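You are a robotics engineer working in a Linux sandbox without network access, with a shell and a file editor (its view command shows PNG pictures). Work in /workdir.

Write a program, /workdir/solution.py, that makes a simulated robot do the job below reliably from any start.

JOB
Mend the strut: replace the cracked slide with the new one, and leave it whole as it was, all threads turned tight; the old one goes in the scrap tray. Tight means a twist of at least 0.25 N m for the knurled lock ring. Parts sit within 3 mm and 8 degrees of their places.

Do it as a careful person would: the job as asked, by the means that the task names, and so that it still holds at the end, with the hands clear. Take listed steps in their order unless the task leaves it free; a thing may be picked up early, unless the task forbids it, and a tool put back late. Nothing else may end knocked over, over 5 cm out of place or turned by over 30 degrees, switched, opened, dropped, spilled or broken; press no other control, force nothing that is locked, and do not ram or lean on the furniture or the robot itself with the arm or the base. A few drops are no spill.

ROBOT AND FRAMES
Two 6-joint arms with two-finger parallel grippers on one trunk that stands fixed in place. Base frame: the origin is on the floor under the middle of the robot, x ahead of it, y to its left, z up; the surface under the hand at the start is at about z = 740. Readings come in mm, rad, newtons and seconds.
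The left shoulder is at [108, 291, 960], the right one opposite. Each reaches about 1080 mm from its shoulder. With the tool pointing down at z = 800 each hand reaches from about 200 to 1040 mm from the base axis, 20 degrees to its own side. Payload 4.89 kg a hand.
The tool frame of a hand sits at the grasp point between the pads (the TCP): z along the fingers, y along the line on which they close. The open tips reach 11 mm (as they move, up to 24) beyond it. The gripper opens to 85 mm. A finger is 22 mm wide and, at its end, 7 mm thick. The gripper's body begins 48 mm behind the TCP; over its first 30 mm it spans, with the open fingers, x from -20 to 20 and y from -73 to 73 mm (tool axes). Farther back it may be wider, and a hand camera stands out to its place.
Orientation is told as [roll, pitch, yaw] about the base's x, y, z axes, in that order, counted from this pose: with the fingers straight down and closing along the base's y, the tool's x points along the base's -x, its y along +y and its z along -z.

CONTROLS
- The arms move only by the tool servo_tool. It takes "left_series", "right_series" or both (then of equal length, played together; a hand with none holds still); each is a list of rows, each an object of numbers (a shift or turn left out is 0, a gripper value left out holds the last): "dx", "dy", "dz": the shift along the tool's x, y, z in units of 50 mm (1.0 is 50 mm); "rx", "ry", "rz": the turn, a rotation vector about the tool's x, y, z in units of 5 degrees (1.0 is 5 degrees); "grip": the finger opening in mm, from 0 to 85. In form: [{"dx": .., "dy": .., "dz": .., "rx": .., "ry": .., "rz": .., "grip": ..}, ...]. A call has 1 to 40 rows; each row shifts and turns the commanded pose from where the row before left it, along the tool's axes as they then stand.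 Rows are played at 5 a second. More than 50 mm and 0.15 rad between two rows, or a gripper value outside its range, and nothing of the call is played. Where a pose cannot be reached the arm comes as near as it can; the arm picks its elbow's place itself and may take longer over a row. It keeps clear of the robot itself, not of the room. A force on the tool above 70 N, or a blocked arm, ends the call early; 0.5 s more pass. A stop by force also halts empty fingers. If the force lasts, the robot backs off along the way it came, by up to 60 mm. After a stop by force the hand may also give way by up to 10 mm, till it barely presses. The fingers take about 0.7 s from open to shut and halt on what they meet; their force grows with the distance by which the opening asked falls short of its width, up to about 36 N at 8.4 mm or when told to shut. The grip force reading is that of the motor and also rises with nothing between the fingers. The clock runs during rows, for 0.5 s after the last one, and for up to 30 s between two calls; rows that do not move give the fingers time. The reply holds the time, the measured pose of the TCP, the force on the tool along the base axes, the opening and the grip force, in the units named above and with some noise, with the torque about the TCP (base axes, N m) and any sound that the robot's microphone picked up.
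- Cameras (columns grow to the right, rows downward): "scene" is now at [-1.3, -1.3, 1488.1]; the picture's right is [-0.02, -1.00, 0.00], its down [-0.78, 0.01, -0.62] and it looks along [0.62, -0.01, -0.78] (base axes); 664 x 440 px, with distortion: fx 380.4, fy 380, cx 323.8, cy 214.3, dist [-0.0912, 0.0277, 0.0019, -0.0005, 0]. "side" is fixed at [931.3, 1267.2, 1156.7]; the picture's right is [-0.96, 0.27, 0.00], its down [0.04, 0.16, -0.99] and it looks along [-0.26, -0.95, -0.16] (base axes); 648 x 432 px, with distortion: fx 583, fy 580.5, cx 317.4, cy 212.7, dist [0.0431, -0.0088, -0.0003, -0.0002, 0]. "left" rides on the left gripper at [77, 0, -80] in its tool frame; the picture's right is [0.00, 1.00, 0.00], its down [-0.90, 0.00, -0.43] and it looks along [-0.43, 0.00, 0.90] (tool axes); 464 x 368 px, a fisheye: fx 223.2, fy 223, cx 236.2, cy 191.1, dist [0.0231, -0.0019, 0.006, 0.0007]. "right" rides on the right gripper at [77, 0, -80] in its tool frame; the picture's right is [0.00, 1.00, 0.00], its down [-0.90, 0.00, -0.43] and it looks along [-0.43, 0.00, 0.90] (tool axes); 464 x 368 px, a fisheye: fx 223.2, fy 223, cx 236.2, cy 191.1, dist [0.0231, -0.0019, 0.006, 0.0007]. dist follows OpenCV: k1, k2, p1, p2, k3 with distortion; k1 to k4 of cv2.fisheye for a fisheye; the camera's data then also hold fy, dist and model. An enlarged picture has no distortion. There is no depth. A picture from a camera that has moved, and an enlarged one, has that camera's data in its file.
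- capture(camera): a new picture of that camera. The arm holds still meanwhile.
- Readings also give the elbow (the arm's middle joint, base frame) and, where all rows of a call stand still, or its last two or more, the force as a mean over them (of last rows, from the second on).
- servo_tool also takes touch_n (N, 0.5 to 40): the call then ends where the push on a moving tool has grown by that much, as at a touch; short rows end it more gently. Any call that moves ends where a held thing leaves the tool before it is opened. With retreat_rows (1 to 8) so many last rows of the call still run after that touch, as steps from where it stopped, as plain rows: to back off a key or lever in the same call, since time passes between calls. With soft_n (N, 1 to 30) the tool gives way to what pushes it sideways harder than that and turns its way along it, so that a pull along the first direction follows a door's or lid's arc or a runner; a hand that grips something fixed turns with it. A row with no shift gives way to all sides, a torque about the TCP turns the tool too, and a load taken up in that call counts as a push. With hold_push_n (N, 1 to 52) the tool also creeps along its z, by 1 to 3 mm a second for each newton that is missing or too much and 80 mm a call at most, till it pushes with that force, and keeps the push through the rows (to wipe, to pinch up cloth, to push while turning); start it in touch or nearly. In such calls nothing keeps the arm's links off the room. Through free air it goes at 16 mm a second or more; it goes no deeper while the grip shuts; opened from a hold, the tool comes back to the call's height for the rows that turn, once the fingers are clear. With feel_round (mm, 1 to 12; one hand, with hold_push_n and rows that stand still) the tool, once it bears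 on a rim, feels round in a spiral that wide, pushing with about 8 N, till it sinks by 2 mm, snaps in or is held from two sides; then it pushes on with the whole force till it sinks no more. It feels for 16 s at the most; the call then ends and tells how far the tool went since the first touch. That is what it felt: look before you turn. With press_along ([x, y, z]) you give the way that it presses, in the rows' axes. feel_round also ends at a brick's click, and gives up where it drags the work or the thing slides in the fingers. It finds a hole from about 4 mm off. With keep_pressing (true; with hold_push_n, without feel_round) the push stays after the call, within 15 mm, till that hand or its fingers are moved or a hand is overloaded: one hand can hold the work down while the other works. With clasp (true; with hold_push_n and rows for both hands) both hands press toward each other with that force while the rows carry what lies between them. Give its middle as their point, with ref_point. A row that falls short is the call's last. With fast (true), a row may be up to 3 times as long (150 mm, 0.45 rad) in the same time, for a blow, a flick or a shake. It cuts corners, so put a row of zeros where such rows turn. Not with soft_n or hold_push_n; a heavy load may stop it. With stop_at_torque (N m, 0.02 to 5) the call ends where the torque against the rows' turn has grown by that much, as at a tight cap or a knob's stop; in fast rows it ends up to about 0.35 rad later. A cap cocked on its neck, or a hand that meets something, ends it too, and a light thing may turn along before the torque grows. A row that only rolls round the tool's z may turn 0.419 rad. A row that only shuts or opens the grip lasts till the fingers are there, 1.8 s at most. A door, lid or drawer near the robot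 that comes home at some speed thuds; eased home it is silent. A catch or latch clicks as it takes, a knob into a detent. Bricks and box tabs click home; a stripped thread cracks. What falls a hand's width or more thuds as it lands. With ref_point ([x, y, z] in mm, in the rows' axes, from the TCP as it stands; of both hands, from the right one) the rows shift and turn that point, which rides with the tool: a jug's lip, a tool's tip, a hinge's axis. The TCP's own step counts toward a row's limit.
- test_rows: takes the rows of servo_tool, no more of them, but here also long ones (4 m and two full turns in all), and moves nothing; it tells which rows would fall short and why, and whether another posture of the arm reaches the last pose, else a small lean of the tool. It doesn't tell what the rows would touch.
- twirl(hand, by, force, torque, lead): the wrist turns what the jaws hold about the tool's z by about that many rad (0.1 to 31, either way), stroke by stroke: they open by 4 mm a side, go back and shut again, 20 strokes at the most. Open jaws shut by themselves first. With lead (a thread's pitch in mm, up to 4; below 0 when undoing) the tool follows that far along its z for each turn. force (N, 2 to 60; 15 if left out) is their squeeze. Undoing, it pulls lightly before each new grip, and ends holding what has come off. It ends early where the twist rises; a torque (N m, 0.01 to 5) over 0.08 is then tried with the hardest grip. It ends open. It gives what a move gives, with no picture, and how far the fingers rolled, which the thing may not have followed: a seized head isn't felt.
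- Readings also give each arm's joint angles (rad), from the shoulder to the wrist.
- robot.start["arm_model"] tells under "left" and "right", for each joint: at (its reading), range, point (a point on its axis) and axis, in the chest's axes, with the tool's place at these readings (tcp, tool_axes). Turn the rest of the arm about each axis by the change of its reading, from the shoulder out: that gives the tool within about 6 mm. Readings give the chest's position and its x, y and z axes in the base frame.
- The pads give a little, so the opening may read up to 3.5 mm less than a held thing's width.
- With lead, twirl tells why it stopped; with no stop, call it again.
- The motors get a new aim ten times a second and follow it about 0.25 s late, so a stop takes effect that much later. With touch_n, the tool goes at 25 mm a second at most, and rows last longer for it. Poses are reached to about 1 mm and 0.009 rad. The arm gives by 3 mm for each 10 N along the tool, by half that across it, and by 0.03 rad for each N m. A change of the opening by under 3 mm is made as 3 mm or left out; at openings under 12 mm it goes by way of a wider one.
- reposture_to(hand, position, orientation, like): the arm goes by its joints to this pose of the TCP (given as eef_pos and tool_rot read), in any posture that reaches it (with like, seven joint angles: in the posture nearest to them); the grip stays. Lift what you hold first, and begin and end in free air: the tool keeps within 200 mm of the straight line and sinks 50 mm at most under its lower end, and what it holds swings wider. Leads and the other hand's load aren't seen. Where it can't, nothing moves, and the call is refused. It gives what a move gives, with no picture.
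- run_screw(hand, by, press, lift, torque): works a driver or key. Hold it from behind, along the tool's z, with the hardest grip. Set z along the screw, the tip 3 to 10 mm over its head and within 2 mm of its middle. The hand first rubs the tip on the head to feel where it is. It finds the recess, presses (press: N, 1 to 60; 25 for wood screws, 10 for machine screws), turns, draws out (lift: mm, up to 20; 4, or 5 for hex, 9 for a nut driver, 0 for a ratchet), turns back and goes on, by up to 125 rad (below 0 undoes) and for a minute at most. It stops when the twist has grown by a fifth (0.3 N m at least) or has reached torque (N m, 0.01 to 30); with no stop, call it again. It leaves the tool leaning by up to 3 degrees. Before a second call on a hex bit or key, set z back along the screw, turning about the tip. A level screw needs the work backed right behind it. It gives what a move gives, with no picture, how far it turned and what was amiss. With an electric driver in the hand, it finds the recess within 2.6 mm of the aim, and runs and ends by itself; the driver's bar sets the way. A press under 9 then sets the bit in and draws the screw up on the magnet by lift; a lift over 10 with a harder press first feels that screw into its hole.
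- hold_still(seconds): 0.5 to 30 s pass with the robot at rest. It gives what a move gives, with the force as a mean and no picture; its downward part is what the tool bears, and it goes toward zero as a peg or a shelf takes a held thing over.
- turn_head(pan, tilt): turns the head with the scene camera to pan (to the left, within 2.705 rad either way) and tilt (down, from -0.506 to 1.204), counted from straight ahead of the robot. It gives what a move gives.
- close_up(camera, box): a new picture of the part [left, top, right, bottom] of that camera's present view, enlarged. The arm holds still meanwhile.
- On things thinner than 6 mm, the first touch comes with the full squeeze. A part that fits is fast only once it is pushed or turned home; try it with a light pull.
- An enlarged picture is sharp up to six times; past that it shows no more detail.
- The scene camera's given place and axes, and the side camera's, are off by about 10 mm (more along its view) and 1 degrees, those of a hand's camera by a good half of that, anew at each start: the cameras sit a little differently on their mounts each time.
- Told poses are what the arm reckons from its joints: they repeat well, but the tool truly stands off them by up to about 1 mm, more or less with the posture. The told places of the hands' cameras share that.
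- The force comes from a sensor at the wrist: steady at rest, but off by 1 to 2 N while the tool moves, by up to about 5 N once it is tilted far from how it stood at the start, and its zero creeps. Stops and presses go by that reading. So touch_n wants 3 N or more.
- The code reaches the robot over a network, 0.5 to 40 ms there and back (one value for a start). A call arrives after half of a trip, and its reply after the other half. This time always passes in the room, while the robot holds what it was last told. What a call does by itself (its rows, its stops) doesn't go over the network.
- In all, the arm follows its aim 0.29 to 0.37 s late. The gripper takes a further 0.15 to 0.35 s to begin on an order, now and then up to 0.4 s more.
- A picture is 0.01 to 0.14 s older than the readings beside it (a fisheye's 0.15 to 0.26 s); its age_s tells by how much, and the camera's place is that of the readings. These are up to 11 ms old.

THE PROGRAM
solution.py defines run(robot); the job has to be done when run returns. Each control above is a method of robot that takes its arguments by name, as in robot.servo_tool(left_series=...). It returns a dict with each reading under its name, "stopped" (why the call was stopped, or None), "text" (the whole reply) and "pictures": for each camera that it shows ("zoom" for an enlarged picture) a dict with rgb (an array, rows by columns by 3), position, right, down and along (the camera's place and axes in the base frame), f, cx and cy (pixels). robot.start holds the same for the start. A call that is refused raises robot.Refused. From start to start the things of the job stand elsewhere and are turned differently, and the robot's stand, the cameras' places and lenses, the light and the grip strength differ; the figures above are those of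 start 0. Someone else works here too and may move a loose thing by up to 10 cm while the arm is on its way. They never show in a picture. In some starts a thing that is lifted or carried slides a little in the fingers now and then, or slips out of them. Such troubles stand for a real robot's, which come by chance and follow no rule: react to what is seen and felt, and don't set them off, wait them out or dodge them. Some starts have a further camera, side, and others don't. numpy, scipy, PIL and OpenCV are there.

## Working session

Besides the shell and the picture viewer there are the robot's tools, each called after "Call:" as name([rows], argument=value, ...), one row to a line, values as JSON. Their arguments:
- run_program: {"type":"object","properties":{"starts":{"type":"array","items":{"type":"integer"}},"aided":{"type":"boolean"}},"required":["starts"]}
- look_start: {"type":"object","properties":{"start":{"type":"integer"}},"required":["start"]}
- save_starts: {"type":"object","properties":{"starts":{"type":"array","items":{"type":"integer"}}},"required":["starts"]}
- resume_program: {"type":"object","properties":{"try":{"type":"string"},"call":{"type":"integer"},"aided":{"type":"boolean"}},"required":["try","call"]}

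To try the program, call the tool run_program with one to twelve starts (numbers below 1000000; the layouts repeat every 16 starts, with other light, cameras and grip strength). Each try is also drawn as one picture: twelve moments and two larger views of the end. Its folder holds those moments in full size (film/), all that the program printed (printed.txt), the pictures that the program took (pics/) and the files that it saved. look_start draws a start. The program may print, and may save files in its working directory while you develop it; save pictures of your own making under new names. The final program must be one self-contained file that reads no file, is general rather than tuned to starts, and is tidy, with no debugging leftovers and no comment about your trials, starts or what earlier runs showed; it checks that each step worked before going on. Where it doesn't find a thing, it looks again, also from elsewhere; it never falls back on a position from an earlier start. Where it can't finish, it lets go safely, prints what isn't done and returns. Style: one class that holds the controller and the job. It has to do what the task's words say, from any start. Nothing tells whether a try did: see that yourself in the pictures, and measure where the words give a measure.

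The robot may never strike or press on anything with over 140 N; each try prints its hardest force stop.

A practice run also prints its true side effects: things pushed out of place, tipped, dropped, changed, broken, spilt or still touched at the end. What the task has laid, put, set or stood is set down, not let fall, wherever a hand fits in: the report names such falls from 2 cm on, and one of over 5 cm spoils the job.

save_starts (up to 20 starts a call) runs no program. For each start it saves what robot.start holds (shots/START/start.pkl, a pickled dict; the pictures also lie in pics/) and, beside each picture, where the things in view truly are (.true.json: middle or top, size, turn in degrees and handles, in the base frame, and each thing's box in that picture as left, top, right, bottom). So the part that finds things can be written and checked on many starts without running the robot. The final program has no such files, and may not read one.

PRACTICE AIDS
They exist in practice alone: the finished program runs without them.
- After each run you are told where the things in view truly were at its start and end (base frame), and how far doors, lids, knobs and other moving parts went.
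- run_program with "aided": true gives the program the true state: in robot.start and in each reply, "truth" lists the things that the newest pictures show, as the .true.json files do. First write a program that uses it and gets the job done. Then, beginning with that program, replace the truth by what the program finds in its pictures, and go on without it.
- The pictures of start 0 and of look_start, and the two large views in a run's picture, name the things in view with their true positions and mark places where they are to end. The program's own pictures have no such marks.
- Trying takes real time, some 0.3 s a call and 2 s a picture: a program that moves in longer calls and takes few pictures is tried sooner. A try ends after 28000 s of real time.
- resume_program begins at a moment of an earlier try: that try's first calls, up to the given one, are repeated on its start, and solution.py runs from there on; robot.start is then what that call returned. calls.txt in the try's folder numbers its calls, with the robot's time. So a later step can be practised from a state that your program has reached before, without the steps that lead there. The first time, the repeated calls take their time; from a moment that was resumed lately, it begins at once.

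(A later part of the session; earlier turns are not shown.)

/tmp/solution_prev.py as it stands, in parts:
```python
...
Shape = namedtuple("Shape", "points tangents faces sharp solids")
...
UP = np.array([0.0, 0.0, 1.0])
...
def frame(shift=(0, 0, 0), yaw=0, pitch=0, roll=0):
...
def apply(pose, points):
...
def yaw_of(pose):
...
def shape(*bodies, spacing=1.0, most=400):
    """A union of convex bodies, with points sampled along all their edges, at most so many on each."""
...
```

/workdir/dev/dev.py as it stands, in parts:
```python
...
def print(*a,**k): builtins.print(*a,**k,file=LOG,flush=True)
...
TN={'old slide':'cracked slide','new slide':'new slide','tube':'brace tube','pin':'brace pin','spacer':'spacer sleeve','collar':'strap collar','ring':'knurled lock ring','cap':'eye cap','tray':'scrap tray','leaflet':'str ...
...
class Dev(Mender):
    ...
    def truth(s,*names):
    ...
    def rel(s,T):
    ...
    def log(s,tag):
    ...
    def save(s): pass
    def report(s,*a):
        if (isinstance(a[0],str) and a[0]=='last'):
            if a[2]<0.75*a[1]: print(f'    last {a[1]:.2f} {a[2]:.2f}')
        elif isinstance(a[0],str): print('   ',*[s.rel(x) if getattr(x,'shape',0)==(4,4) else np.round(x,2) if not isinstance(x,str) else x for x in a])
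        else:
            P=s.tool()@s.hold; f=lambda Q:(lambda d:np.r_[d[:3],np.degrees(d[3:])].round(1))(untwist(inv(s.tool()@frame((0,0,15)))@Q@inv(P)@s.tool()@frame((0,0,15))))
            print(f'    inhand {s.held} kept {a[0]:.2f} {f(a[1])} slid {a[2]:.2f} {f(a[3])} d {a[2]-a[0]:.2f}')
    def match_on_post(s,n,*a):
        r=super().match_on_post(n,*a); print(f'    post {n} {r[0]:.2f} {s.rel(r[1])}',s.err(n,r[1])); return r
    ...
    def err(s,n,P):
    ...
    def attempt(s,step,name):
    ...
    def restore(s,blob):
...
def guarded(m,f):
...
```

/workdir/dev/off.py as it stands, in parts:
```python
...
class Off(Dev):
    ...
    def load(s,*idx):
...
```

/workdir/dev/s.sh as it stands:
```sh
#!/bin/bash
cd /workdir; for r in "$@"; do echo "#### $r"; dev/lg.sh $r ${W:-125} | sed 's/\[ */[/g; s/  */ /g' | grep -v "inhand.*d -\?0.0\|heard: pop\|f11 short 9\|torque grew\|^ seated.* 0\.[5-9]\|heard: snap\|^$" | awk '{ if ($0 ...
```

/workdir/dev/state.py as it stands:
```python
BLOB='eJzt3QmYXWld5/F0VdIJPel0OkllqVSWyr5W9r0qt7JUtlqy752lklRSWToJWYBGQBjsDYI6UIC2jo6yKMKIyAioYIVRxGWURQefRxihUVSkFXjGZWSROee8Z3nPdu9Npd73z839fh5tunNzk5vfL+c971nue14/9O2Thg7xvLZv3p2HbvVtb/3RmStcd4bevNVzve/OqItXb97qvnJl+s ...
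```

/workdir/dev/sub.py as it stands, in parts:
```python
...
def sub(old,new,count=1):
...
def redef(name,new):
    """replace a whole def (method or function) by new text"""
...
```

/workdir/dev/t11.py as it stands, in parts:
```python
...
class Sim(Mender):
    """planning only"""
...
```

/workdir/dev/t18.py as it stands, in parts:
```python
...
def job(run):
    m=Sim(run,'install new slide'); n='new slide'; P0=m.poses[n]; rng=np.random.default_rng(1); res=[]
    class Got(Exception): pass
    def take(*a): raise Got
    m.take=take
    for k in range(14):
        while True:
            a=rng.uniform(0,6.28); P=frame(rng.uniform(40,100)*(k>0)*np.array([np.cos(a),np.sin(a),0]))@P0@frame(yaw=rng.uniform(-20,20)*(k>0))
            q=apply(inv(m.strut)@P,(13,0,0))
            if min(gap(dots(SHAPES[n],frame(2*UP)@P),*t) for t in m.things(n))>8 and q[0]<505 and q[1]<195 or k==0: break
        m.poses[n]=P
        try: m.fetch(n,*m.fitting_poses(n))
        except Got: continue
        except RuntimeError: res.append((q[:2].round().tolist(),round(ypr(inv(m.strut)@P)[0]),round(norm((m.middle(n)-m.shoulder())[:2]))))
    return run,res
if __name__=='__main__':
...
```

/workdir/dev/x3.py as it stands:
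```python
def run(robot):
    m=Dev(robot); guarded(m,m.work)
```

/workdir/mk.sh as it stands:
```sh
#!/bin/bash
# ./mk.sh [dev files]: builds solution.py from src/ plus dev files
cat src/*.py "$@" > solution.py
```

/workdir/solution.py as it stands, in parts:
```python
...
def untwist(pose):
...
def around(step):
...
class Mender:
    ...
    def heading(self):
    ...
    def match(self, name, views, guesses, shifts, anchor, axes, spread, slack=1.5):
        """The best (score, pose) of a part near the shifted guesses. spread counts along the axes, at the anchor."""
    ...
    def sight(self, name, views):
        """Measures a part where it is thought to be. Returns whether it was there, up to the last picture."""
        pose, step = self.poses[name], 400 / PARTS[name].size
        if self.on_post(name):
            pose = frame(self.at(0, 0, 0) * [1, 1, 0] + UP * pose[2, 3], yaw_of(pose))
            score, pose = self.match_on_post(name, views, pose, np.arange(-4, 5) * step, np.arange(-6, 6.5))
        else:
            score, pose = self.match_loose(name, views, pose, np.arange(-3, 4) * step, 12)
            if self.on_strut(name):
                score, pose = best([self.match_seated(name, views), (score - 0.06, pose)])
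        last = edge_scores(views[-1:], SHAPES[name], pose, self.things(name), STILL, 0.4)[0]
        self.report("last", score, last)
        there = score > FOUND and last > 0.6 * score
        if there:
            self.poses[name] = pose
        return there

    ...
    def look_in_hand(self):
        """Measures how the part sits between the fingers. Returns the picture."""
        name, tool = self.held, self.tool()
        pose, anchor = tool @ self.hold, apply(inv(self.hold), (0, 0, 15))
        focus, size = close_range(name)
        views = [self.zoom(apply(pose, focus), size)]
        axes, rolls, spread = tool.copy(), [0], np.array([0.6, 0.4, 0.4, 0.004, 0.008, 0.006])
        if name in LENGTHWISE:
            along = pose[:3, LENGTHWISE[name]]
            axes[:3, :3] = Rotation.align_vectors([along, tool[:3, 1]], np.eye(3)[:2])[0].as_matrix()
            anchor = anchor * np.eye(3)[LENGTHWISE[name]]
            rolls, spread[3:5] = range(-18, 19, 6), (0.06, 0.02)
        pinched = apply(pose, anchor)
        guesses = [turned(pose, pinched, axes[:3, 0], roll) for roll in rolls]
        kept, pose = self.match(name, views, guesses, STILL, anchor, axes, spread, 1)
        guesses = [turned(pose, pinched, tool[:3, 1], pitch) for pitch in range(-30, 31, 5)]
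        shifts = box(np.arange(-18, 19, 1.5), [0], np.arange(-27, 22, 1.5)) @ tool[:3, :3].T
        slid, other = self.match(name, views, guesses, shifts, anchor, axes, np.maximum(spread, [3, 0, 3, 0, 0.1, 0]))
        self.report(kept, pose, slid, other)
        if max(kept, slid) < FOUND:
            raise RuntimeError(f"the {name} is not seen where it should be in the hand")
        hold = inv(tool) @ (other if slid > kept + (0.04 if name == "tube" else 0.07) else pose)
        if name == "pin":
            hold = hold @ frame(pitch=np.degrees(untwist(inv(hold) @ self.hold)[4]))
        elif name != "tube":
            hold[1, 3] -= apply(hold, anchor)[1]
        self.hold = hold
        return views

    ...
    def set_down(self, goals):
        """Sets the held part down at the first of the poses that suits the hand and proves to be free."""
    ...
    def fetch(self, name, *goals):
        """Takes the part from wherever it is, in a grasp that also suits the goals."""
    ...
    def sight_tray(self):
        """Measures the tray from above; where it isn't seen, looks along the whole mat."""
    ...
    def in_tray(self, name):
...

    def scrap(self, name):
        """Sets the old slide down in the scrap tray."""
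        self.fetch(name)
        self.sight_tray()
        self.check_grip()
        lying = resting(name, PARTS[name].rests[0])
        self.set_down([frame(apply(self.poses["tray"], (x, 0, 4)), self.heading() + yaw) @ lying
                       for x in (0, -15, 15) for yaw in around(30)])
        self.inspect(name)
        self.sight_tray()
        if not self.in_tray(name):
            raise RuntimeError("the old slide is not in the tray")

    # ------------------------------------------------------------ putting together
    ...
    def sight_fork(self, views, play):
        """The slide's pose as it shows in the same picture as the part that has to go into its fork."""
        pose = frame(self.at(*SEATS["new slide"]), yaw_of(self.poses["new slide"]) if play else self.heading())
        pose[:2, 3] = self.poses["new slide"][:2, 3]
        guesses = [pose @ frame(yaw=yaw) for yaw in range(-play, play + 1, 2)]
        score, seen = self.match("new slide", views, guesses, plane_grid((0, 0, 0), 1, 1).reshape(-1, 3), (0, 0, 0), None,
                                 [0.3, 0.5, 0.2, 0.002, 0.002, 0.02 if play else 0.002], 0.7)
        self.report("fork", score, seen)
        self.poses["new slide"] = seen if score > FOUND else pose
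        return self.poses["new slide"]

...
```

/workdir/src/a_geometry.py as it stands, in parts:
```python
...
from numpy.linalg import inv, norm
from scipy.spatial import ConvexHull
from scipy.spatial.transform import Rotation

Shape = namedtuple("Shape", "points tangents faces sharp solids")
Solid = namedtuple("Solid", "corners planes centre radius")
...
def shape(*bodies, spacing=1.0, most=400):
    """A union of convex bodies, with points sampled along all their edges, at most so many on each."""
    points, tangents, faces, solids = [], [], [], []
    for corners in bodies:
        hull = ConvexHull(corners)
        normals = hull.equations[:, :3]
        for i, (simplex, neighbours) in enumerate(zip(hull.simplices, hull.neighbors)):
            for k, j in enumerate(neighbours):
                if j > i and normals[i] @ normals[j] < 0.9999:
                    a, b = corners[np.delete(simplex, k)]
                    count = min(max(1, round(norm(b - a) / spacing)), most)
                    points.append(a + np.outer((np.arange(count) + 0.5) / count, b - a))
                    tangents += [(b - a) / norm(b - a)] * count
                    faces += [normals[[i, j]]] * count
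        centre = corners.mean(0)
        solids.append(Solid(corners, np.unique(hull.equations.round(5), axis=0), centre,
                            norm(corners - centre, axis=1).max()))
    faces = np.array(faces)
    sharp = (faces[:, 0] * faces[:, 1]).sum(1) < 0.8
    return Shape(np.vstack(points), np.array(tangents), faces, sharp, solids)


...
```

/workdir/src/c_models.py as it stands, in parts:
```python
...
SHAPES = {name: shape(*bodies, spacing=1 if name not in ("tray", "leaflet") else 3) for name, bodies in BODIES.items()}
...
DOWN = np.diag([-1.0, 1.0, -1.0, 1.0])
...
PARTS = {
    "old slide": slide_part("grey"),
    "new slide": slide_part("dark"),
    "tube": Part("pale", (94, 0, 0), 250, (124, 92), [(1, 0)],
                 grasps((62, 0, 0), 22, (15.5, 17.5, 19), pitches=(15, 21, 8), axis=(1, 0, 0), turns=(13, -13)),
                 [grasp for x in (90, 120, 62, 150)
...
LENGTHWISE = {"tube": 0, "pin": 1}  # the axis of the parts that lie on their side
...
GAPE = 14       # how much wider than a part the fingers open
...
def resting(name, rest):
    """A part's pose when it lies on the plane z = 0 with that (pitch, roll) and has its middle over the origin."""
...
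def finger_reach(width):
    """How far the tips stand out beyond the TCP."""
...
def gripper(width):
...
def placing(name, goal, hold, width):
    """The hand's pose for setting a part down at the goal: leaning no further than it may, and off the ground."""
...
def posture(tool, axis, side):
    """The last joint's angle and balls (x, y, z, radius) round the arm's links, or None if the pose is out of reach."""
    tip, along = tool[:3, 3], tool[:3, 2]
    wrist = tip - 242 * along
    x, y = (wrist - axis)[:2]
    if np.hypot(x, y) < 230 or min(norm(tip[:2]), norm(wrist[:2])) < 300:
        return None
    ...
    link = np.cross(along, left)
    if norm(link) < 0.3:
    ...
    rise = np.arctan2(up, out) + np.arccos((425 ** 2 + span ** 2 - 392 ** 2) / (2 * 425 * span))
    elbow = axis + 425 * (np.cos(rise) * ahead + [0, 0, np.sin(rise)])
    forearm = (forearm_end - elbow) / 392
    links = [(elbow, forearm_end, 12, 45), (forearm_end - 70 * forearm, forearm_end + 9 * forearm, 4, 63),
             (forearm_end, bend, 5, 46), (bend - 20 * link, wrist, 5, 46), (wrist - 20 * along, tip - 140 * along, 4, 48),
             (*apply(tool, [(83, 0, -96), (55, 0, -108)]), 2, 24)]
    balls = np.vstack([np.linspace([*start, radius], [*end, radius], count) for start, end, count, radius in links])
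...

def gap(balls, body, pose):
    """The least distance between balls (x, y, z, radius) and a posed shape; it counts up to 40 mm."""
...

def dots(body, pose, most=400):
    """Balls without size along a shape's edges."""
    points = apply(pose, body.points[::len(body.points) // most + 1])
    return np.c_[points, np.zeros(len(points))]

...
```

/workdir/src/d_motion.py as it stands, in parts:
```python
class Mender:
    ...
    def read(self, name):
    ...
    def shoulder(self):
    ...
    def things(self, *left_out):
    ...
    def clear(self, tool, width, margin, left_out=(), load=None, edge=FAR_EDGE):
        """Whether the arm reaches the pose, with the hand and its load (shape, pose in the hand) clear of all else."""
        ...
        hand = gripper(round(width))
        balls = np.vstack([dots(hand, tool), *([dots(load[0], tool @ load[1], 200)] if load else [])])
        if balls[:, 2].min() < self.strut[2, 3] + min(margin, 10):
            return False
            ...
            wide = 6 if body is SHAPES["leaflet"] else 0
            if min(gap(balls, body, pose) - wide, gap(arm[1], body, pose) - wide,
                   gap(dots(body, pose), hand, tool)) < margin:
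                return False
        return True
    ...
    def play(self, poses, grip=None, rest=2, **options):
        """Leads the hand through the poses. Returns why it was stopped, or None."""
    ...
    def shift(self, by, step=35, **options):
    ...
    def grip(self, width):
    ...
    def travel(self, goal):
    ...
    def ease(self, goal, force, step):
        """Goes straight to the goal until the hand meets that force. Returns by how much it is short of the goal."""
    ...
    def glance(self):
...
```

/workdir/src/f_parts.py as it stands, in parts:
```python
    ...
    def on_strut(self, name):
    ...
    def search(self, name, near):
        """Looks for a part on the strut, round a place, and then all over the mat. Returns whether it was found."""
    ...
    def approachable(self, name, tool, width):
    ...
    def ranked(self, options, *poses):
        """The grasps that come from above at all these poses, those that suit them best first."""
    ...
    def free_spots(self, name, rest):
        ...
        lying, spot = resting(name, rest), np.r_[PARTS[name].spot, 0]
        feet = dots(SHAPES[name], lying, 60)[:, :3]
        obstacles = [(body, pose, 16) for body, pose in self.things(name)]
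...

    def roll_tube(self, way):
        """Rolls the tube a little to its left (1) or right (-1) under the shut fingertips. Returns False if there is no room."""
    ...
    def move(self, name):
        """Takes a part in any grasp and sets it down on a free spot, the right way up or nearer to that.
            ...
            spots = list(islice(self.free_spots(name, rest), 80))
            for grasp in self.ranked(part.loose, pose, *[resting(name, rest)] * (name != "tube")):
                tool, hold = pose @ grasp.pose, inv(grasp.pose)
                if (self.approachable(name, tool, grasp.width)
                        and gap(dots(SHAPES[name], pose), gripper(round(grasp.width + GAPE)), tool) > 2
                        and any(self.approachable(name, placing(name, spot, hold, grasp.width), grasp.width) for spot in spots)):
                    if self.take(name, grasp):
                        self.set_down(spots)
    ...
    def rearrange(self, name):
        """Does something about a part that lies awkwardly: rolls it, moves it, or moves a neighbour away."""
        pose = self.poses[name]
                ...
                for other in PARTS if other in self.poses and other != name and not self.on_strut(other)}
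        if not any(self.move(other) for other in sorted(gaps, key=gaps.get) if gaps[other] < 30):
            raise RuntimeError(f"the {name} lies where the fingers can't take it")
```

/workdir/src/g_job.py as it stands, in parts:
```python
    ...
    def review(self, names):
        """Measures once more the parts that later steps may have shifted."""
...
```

```bash
cd /workdir && cat > /tmp/e.py <<'EOF'
exec(open('dev/sub.py').read())
redef("roll_tube",'''    def stroke(self, name, tips, by):
        """Presses the shut fingertips on a part, at the first of the poses with room, and draws them along.

        Returns False if there is no room for that.
        """
        swept = np.vstack([dots(SHAPES[name], frame(by * share + 2 * UP) @ self.poses[name]) for share in (0.5, 1)])
        if any(gap(swept, *thing) < 0 for thing in self.things(name)):
            return False
        for tool in (tip @ DOWN @ frame((0, 0, -finger_reach(0))) for tip in tips):
            if all(self.clear(frame(shift) @ tool, 0, 1.5, [name]) for shift in (0 * UP, 30 * UP, by / 2, by)):
                press = {"hold_push_n": 6, "press_along": (-tool[2, :3]).tolist()}
                self.grip(0)
                self.travel(frame(20 * UP) @ tool)
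                self.force_zero = self.read("ft_force")
                self.ease(frame(-8 * UP) @ tool, 3, 1.5)
                self.play([], rest=3, **press)
                self.shift(by, 1.2, **press)
                self.shift(30 * UP, 3)
                self.grip(50)
                return True
        return False

    def roll_tube(self, way):
        """Rolls the tube a little to its left (1) or right (-1). Returns False if there is no room."""
        pose = self.poses["tube"]
        across = frame(yaw=yaw_of(pose))[:3, 1] * 13 * way
        tips = [frame(apply(pose, (x, 0, 0)) + radius * UP - across / 3, yaw_of(pose) + yaw)
                for x, radius in ((70, 11), (33, 13.8), (110, 11)) for yaw in (90, -90, 0, 180)]
        if not self.stroke("tube", tips, across):
            return False
        self.poses["tube"] = frame(across / 2) @ pose @ frame(roll=-30 * way)
        self.review(["tube"])
        return True

    def drag(self, name):
        """Draws a standing part by its bore to where the fingers get at it, or at least nearer. Returns False if it can't."""
        pose = self.poses[name]
        top = apply(pose, SHAPES[name].solids[0].corners[:, 2].max() * UP)
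        outward = np.degrees(np.arctan2(*(top - self.shoulder())[1::-1]))
        tips = [frame(top, outward + yaw, -lean) for lean in range(24, 60, 8) for yaw in sorted(range(-60, 61, 10), key=abs)]
        ways = [frame(yaw=outward + turn)[:3, 0] * -60 for turn in (0, 25, -25, 50, -50, 75, -75)]
        for by in sorted(ways, key=lambda by: not any(self.loose_grasps(name, frame(by) @ pose))):
            if self.stroke(name, tips, by):
                self.poses[name] = frame(by) @ pose
                self.review([name])
                return True
        return False

    def loose_grasps(self, name, pose, *later):
        """Yields the grasps in which the fingers get at a part, those that also suit the later poses first."""
        for grasp in self.ranked(PARTS[name].loose, pose, *later):
            tool = pose @ grasp.pose
            if (self.approachable(name, tool, grasp.width)
                    and gap(dots(SHAPES[name], pose), gripper(round(grasp.width + GAPE)), tool) > 2):
                yield grasp
''')
sub("""            for grasp in self.ranked(part.loose, pose, *[resting(name, rest)] * (name != "tube")):
                tool, hold = pose @ grasp.pose, inv(grasp.pose)
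                if (self.approachable(name, tool, grasp.width)
                        and gap(dots(SHAPES[name], pose), gripper(round(grasp.width + GAPE)), tool) > 2
                        and any(self.approachable(name, placing(name, spot, hold, grasp.width), grasp.width) for spot in spots)):
""","""            for grasp in self.loose_grasps(name, pose, *[resting(name, rest)] * (name != "tube")):
                if any(self.approachable(name, placing(name, spot, inv(grasp.pose), grasp.width), grasp.width) for spot in spots):
""")
sub("""        if not any(self.move(other) for other in sorted(gaps, key=gaps.get) if gaps[other] < 30):
            raise""","""        if any(self.move(other) for other in sorted(gaps, key=gaps.get) if gaps[other] < 30):
            return
        if name in (*LENGTHWISE, "cap") or self.on_strut(name) or abs(pose[2, 2]) < 0.9 or not self.drag(name):
            raise""")
sub('''rolls it, moves it, or moves a neighbour away."""''','''rolls it, moves it or a neighbour, or drags it."""''')
s=open('dev/t18.py').read()
s=s.replace("    m.take=take\n","    m.take=take\n    class Drag(Exception): pass\n    def dr(*a): raise Drag\n    m.grip=dr; nd=0\n").replace("        except Got: continue\n","        except Got: continue\n        except Drag: nd+=1\n").replace("return run,res","return run,nd,res")
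s=s.replace("RUNS=[","RUNS=['039_start1','037_start3','039_start4','039_start5','039_start8','039_start13']#[")
open('dev/t18.py','w').write(s)
EOF
python3 /tmp/e.py; time python3 dev/t18.py
```

```text
('039_start1', 0, [([390.0, -11.0], 152, 1033), ([418.0, 21.0], 156, 1067), ([415.0, -14.0], 156, 1056), ([346.0, -72.0], 172, 978), ([404.0, 25.0], 153, 1054), ([406.0, 34.0], 169, 1058), ([387.0, 77.0], 162, 1051)])
('037_start3', 1, [([474.0, -84.0], -174, 1045), ([449.0, -124.0], -170, 1023), ([503.0, -52.0], -170, 1072), ([500.0, -87.0], -170, 1071), ([488.0, -48.0], -173, 1058), ([492.0, -39.0], -157, 1061)])
('039_start4', 4, [])
('039_start5', 2, [])
('039_start8', 1, [([406.0, 57.0], -158, 1084), ([403.0, 22.0], -157, 1078), ([392.0, 61.0], -161, 1070), ([396.0, 70.0], -145, 1076)])
('039_start13', 1, [([382.0, 21.0], -74, 1071), ([358.0, -17.0], -68, 1040), ([412.0, 54.0], -69, 1106), ([409.0, 20.0], -69, 1096), ([343.0, -34.0], -54, 1023), ([396.0, 57.0], -72, 1092), ([403.0, 71.0], -56, 1101), ([382.0, 112.0], -63, 1091)])
real	1m24.125s
user	2m25.866s
sys	0m0.080s
```

```bash
cd /workdir && cat > /tmp/t.py <<'EOF'
import sys; sys.argv.append('x')
exec(open('/workdir/dev/t11.py').read())
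n='new slide'
for run,q,yaw in (('039_start1',(390,-11),152),('039_start1',(346,-72),172),('037_start3',(474,-84),-174),('039_start8',(392,61),-161),('039_start13',(382,21),-74),('039_start13',(358,-17),-68)):
    m=Sim(run,'install new slide'); P=m.strut@frame((*q,0),yaw)@frame((-13,0,0)); m.poses[n]=P
    top=apply(P,(0,0,30)); out=np.degrees(np.arctan2(*(top-m.shoulder())[1::-1])); R=[]
    for lean in range(0,70,6):
        for y in range(-60,61,10):
            t=frame(top,out+y,-lean)@DOWN@frame((0,0,-24.3)); a=m.posture(t)
            if a is None: continue
            g={k:round(gap(a[1],SHAPES[k],p)) for k,p in m.poses.items() if k!=n}; k=min(g,key=g.get)
            R.append((g[k],k,lean,y,[m.clear(frame(s)@t,0,1.5,[n]) for s in (0*UP,20*UP,30*UP,(-20,0,0),(-14,14,0),(0,20,0))]))
    print(run,q,m.rel(m.poses['leaflet']),round(out),sorted(R)[::-1][:3])
EOF
python3 /tmp/t.py | sed 's/True/1/g; s/False/0/g'
```

```text
039_start1 (390, -11) [  48.5 -105.5    0.2] [-9.1  0.1  0. ] 12 [(-4, 'leaflet', 54, -30, [0, 0, 0, 0, 0, 0]), (-4, 'leaflet', 48, -30, [0, 0, 0, 0, 0, 0]), (-6, 'leaflet', 48, -20, [0, 0, 0, 0, 0, 0])]
039_start1 (346, -72) [  48.5 -105.5    0.2] [-9.1  0.1  0. ] 9 [(-3, 'stand', 30, -30, [0, 1, 1, 0, 0, 0]), (-3, 'stand', 30, -40, [0, 1, 1, 0, 0, 0]), (-4, 'leaflet', 24, -30, [0, 0, 0, 0, 1, 0])]
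037_start3 (474, -84) [  85.  -137.9    0.3] [ 4.4  0.  -0.1] -3 [(2, 'leaflet', 48, -20, [0, 1, 1, 0, 1, 1]), (-15, 'leaflet', 42, -10, [0, 0, 0, 0, 0, 0]), (-24, 'leaflet', 48, -10, [0, 0, 0, 0, 0, 0])]
039_start8 (392, 61) [ 116.7 -155.3    0.5] [ 0.5  0.1 -0. ] 8 [(-2, 'stand', 54, 10, [0, 1, 1, 0, 0, 0]), (-2, 'stand', 54, 0, [0, 1, 1, 0, 0, 0]), (-17, 'stand', 60, 10, [0, 0, 1, 0, 0, 0])]
039_start13 (382, 21) [  60.9 -114.     0.6] [12.7  0.   0. ] 11 [(-2, 'stand', 54, -20, [0, 1, 1, 0, 0, 0]), (-13, 'stand', 48, -10, [0, 0, 0, 0, 0, 1]), (-17, 'stand', 60, -20, [0, 1, 1, 0, 0, 0])]
039_start13 (358, -17) [  60.9 -114.     0.6] [12.7  0.   0. ] 9 [(-1, 'stand', 48, -30, [0, 1, 1, 0, 1, 0]), (-1, 'stand', 42, -30, [0, 0, 0, 0, 1, 1]), (-2, 'stand', 54, -30, [0, 0, 0, 0, 0, 0])]
```

```bash
cd /workdir && cat > /tmp/e.py <<'EOF'
exec(open('dev/sub.py').read())
sub("from scipy.spatial import ConvexHull","from scipy.spatial import ConvexHull, cKDTree")
sub('Shape = namedtuple("Shape", "points tangents faces sharp solids")','Shape = namedtuple("Shape", "points tangents faces sharp solids tree")')
sub("""    faces = np.array(faces)
""","""    points, faces = np.vstack(points), np.array(faces)
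""")
sub("return Shape(np.vstack(points), np.array(tangents), faces, sharp, solids)","return Shape(points, np.array(tangents), faces, sharp, solids, cKDTree(points))")
redef("gap",'''def gap(points, body, pose):
    """At least so far are the points from a posed shape; it counts up to 40 mm."""
    points, least = apply(inv(pose), points), 40.0
    for solid in body.solids:
        near = points[norm(points - solid.centre, axis=1) < solid.radius + least]
        if len(near):
            least = min(least, (near @ solid.planes[:, :3].T + solid.planes[:, 3]).max(1).min())
    return least


def ball_gap(balls, body, pose):
    """The distance between balls (x, y, z, radius) and the edges and faces of a posed shape."""
    centres = apply(inv(pose), balls[:, :3])
    distance = body.tree.query(centres, distance_upper_bound=100)[0]
    for solid in body.solids:
        if norm(centres - solid.centre, axis=1).min() < solid.radius + 100:
            normals, offsets = solid.planes[:, :3], solid.planes[:, 3]
            heights = centres @ normals.T + offsets
            feet = centres - heights.max(1, keepdims=True) * normals[heights.argmax(1)]
            over_face = (feet @ normals.T + offsets).max(1) < 0.01
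            distance = np.minimum(distance, np.where(over_face, heights.max(1), np.inf))
    return (distance - balls[:, 3]).min()
''')
redef("dots",'''def dots(body, pose, most=400):
    """Points along a posed shape's edges."""
    return apply(pose, body.points[::len(body.points) // most + 1])
''')
sub("""    elbow = axis + 425 * (np.cos(rise) * ahead + [0, 0, np.sin(rise)])""","""    elbow = axis + 425 * (np.cos(rise) * ahead + [0, 0, np.sin(rise)]) - side * 7 * left""")
sub("""    links = [(elbow, forearm_end, 12, 45), (forearm_end - 70 * forearm, forearm_end + 9 * forearm, 4, 63),
             (forearm_end, bend, 5, 46), (bend - 20 * link, wrist, 5, 46), (wrist - 20 * along, tip - 140 * along, 4, 48),
             (*apply(tool, [(83, 0, -96), (55, 0, -108)]), 2, 24)]""","""    links = [(elbow, forearm_end, 16, 44), (forearm_end - 70 * forearm, forearm_end + 9 * forearm, 4, 64),
             (forearm_end, bend, 6, 46), (bend - 20 * link, wrist, 6, 46), (wrist - 20 * along, tip - 140 * along, 6, 46),
             (*apply(tool, [(83, 0, -96), (55, 0, -108)]), 2, 26)]""")
sub("""        balls = np.vstack([dots(hand, tool), *([dots(load[0], tool @ load[1], 200)] if load else [])])
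        if balls[:, 2].min()""","""        points = np.vstack([dots(hand, tool), *([dots(load[0], tool @ load[1], 200)] if load else [])])
        if points[:, 2].min()""")
sub("""            if min(gap(balls, body, pose) - wide, gap(arm[1], body, pose) - wide,
                   gap(dots(body, pose), hand, tool)) < margin:
""","""            if (ball_gap(arm[1], body, pose) < margin + wide or gap(points, body, pose) < margin + wide
                    or gap(dots(body, pose), hand, tool) < margin):
""")
sub("feet = dots(SHAPES[name], lying, 60)[:, :3]","feet = dots(SHAPES[name], lying, 60)")
sub("ways = [frame(yaw=outward + turn)[:3, 0] * -60 for turn in (0, 25, -25, 50, -50, 75, -75)]","ways = [frame(yaw=outward + turn)[:3, 0] * -far for far in (60, 25) for turn in (0, 25, -25, 50, -50, 75, -75)]")
EOF
python3 /tmp/e.py; grep -n "dots(" src/* | grep -v "gap(" ; python3 dev/t20.py | grep -v "\[\])$"; time python3 dev/t18.py
```

```text
src/c_models.py:243:def dots(body, pose, most=400):
src/d_motion.py:63:        points = np.vstack([dots(hand, tool), *([dots(load[0], tool @ load[1], 200)] if load else [])])
src/f_parts.py:236:        feet = dots(SHAPES[name], lying, 60)
src/f_parts.py:363:        swept = np.vstack([dots(SHAPES[name], frame(by * share + 2 * UP) @ self.poses[name]) for share in (0.5, 1)])
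('037_start2', [('install new slide', [])])
('037_start3', [('install new slide', [])])
('039_start4', [('install new slide', []), ('install tube', [])])
('039_start5', [('install new slide', []), ('install tube', [12])])
('039_start7', [('install new slide', []), ('install tube', [12])])
('039_start10', [('install new slide', [])])
('039_start11', [('install new slide', []), ('install ring', [])])
('039_start13', [('install new slide', [])])
('037_start14', [('install tube', [4]), ('install ring', [10])])
('039_start15', [('install new slide', [])])
('039_start1', 1, [([390.0, -11.0], 152, 1033), ([418.0, 21.0], 156, 1067), ([415.0, -14.0], 156, 1056), ([404.0, 25.0], 153, 1054), ([406.0, 34.0], 169, 1058)])
('037_start3', 0, [([474.0, -84.0], -174, 1045), ([449.0, -124.0], -170, 1023), ([503.0, -52.0], -170, 1072), ([500.0, -87.0], -170, 1071), ([488.0, -48.0], -173, 1058), ([492.0, -39.0], -157, 1061)])
('039_start4', 3, [])
('039_start5', 2, [])
('039_start8', 1, [([406.0, 57.0], -158, 1084), ([403.0, 22.0], -157, 1078), ([392.0, 61.0], -161, 1070), ([396.0, 70.0], -145, 1076)])
('039_start13', 2, [([382.0, 21.0], -74, 1071), ([358.0, -17.0], -68, 1040), ([412.0, 54.0], -69, 1106), ([409.0, 20.0], -69, 1096), ([396.0, 57.0], -72, 1092), ([403.0, 71.0], -56, 1101), ([382.0, 112.0], -63, 1091)])
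real	1m30.432s
user	2m36.231s
sys	0m0.096s
```

```bash
cd /workdir && cat dev/resume.py && python3 dev/resume.py 039_start4 "install new slide" && cat > dev/x10.py <<'EOF'
def run(robot):
    m=Dev(robot); m.restore(BLOB)
    def f():
        m.glance()
        for k in range(2):
            print('drag',m.drag('new slide'),m.rel(m.poses['new slide'])); m.truth('new slide'); m.log('after')
        m.attempt(m.install,'new slide')
    guarded(m,f)
EOF
./mk.sh dev/dev.py dev/state.py dev/x10.py
```

```text
# usage: python3 dev/resume.py RUN "step name"  -> writes dev/state.py (BLOB), prints call number
import sys,pickle,zlib,base64,re
S=pickle.load(open(f'/workdir/runs/{sys.argv[1]}/states.pkl','rb')); d=[x for x in S if x['step']==sys.argv[2]][int(sys.argv[3]) if len(sys.argv)>3 else 0]
open('/workdir/dev/state.py','w').write('BLOB=%r\n'%base64.b64encode(zlib.compress(pickle.dumps(d,4))).decode())
L=open(f'/workdir/runs/{sys.argv[1]}/calls.txt').read().split('\n')
print(d['t'],[l[:60] for l in L if any(abs(float(x)-d['t'])<0.11 for x in re.findall(r'(\d+\.\d+) s',l))])
370.5 ['191 370.5 s servo_tool', '192 370.5 s capture']
```

Call:
resume_program(try="039_start4", call=192, aided=true)

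```text
start 4: the program ran to its end; ended at 517 s after 73 calls; force stops 0; side effects: none; picture: runs/042_start4/film.png
truly, at the start (base frame, mm): new slide middle [1088.0, -260.0, 755.0], turned 111.0 degrees; brace tube middle [754.0, -345.0, 808.0], turned -180.0 degrees; brace pin middle [660.0, -334.0, 808.0], turned -180.0 degrees; spacer sleeve middle [630.0, -345.0, 833.0], turned -180.0 degrees; strap collar middle [620.0, -345.0, 851.0], turned -180.0 degrees; knurled lock ring middle [630.0, -345.0, 866.0], turned -180.0 degrees; eye cap middle [630.0, -345.0, 907.0], turned -180.0 degrees; cracked slide middle [644.0, -345.0, 807.0], turned -180.0 degrees; scrap tray top [385.0, -308.0, 744.0], turned 150.0 degrees; strut leaflet middle [632.0, -560.0, 873.0], turned -177.0 degrees; scrap tray middle [385.0, -308.0, 755.0], turned 150.0 degrees; set screw box middle [340.0, -620.0, 762.0], turned 177.0 degrees
truly, at the end (base frame, mm): new slide middle [644.0, -344.0, 807.0], turned -180.0 degrees; brace tube middle [731.0, -226.0, 753.0], turned 176.0 degrees; brace pin middle [602.0, -244.0, 747.0], turned -180.0 degrees; spacer sleeve middle [538.0, -244.0, 751.0], turned -180.0 degrees; strap collar middle [741.0, -192.0, 747.0], turned 180.0 degrees; knurled lock ring middle [671.0, -190.0, 748.0], turned -117.0 degrees; eye cap middle [569.0, -184.0, 767.0], turned 179.0 degrees; cracked slide middle [383.0, -305.0, 759.0], turned -180.0 degrees; scrap tray top [385.0, -308.0, 744.0], turned 150.0 degrees; strut leaflet middle [632.0, -560.0, 873.0], turned -177.0 degrees; scrap tray middle [385.0, -308.0, 755.0], turned 150.0 degrees; set screw box middle [340.0, -620.0, 762.0], turned 177.0 degrees
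```

```bash
cd /workdir && cut -c1-190 runs/042_start4/log.txt | tail -30
```

```text
384.0   ease f3 short 11.0: p [440.9  94.2  54. ] [  9.7 -32.   -0.1] F [ 0.  -0.8  0.5] Mz 0.0 w 0.0 
    loose new slide 0.74 [389.6  88.    0.3] [-60.3   0.3  -0.1] err [-0.6  0.7 -0.2] -0 tilt 0
drag True [389.6  88.    0.3] [-60.3   0.3  -0.1]
   T new slide [397.1  75.3  15.4] -60.0 0
407.9 after: p [373.   51.4 131.5] [-90.1   1.8  11.9] F [-0.4 -0.5  0.9] Mz -0.02 w 50.4 
420.8   ease f3 short 4.2: p [380.4  86.1  48.7] [  9.4 -23.8   0.2] F [-0.4 -0.2  1.3] Mz -0.02 w 0.0 
    loose new slide 0.71 [326.8  77.6   0.6] [-58.4   0.1   0.3] err [-0.1  0.6  0.2] -0 tilt 0
drag True [326.8  77.6   0.6] [-58.4   0.1   0.3]
   T new slide [334.1  65.2  15.4] -58.0 0
444.7 after: p [312.2  42.2 130.8] [-89.8   1.9  11.6] F [-0.6 -0.   0.5] Mz -0.04 w 50.0 
== 445s install new slide
    loose new slide 0.72 [326.9  77.    0.1] [-58.6   0.4  -0.2] err [ 0.1 -0.  -0.5] -1 tilt 0
    loose new slide 0.78 [326.8  77.1  -0.2] [-58.5   0.5  -0.1] err [ 0.   0.1 -0.7] -1 tilt 0
    inhand new slide kept 0.78 [-0.8  0.5 -0.  -0.  -0.1 -0.1] slid 0.81 [-1.2  0.5  0.4 -0.  -0.3 -0.1] d 0.03
477.5   ease f3 short 3.9: p [172.2 170.4  34.6] [ -0.1 -12.4  -0.1] F [-0.2 -0.6  1. ] Mz 0.01 w 32.4 
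    loose new slide 0.75 [177.1 170.9   0.5] [0.  0.2 0.5] err [-0.2  0.7 -0. ] 0 tilt 0
    inhand new slide kept 0.78 [ 0.6  0.7  0.1 -0.   0.1  0.2] slid 0.79 [ 0.6  0.8  0.1 -0.   0.3  0.2] d 0.01
512.4   ease f3 short 4.7: p [38.2 -0.  83.4] [ 0.5 18.   0.1] F [-0.3 -0.1  1. ] Mz 0.04 w 19.2 
    post new slide 0.64 [-0.3  0.4 52.2] [ 0.4 -0.   0. ] err [-0.8  0.4 -0.4] 0 tilt 0
cpu 12 t 517.4 rss 190
```

```bash
cd /workdir && cat > /tmp/e.py <<'EOF'
exec(open('dev/sub.py').read())
redef("scrap",'''    def scrap(self, name):
        """Sets the old slide down in the scrap tray."""
        self.sight_tray()
        if not self.in_tray(name):
            self.fetch(name)
            lying = resting(name, PARTS[name].rests[0])
            self.set_down([frame(apply(self.poses["tray"], (x, 0, 4)), self.heading() + yaw) @ lying
                           for x in (0, -15, 15) for yaw in around(30)])
            self.sight_tray()
            self.review([name])
        if not self.in_tray(name):
            raise RuntimeError("the old slide is not in the tray")
''')
sub('        self.report("last", score, last)\n','')
sub('        self.report(kept, pose, slid, other)\n','')
sub('        self.report("fork", score, seen)\n','')
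redef("report","")
s=open('dev/dev.py').read()
a=s.index("    def report(s,*a):"); b=s.index("    def match_on_post")
s=s[:a]+'''    def match(s,*a):
        r=super().match(*a); s.M=(getattr(s,'M',[])+[r[0]])[-2:]; return r
    def look_in_hand(s):
        h=s.hold
        try: return super().look_in_hand()
        finally:
            d=untwist(inv(frame((0,0,15)))@s.hold@inv(h)@frame((0,0,15))); d[3:]*=57.3
            if max(s.M)<0.5 or norm(d[:3])>3 or norm(d[3:])>4: print(f'    inhand {s.held}',np.round(s.M,2),d.round(1))
    def sight(s,n,v):
        r=super().sight(n,v)
        if not r: print('    NOT THERE',n)
        elif n in s.poses and s.T.get(TN[n]): print('    sight',n,s.rel(s.poses[n]),s.err(n,s.poses[n]))
        return r
    def hunt(s,n,*a):
        super().hunt(n,*a); print('    HUNT',n,s.rel(s.poses[n]),s.err(n,s.poses[n]))
    def rearrange(s,n):
        print('    rearrange',n); return super().rearrange(n)
    def stroke(s,n,*a):
        r=super().stroke(n,*a)
        if r: print('    STROKE',n)
        return r
'''+s[b:]
open('dev/dev.py','w').write(s)
open('dev/s.sh','w').write('''#!/bin/bash
# short logs: only what is out of the ordinary
cd /workdir; for r in "$@"; do python3 dev/short.py $r ${N:-12}; done
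''')
open('dev/short.py','w').write('''import sys,re
L=open(f'/workdir/runs/{sys.argv[1]}/log.txt').read().split('\\n'); out=[]; step=''; eases=0
for l in L:
    l=re.sub(r'\\[ +','[',re.sub(r' +',' ',l.strip()))
    if l.startswith('=='):
        if eases>3: out.append(f'{step}: {eases} stops')
        step=l[3:].replace('install ','+').replace('remove ','-'); eases=0; continue
    if not l or re.match(r'(loose|post|seated|twirl True|rearrange new slide)',l) or re.search('heard: (pop|snap)|torque grew|RECOVER',l): continue
    if ' ease ' in l: eases+=1; continue
    if l.startswith('sight'):
        m=re.search(r'err \\[(.*?)\\]',l)
        if not m or max(abs(float(x)) for x in m[1].split())<3: continue
    if l.startswith('inhand'):
        if max(map(float,re.search(r'\\[(.*?)\\]',l)[1].split()))>=0.5: l='slid '+l.split(' [')[0][7:]+' ['+l.split(' [')[2]
    l=re.sub(r' F \\[.*?\\] Mz \\S+','',l); l=re.sub(r'stopped in row.*hand\\): ','',l)
    if 'has left the fingers' in l: continue
    out.append((step+': ' if not l.startswith('cpu') else '')+l[:125])
n=int(sys.argv[2]); print('##',sys.argv[1],out[-1]); print('\\n'.join(out[:-1][:n]),end='\\n' if len(out)>1 else '')
''')
EOF
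python3 /tmp/e.py; ./mk.sh dev/dev.py dev/x3.py; python3 -c "import ast;ast.parse(open('solution.py').read())"; grep -n "report" src/*; rm -f runs/0[0-2]*/views.pkl
```

```text
(no output)
```

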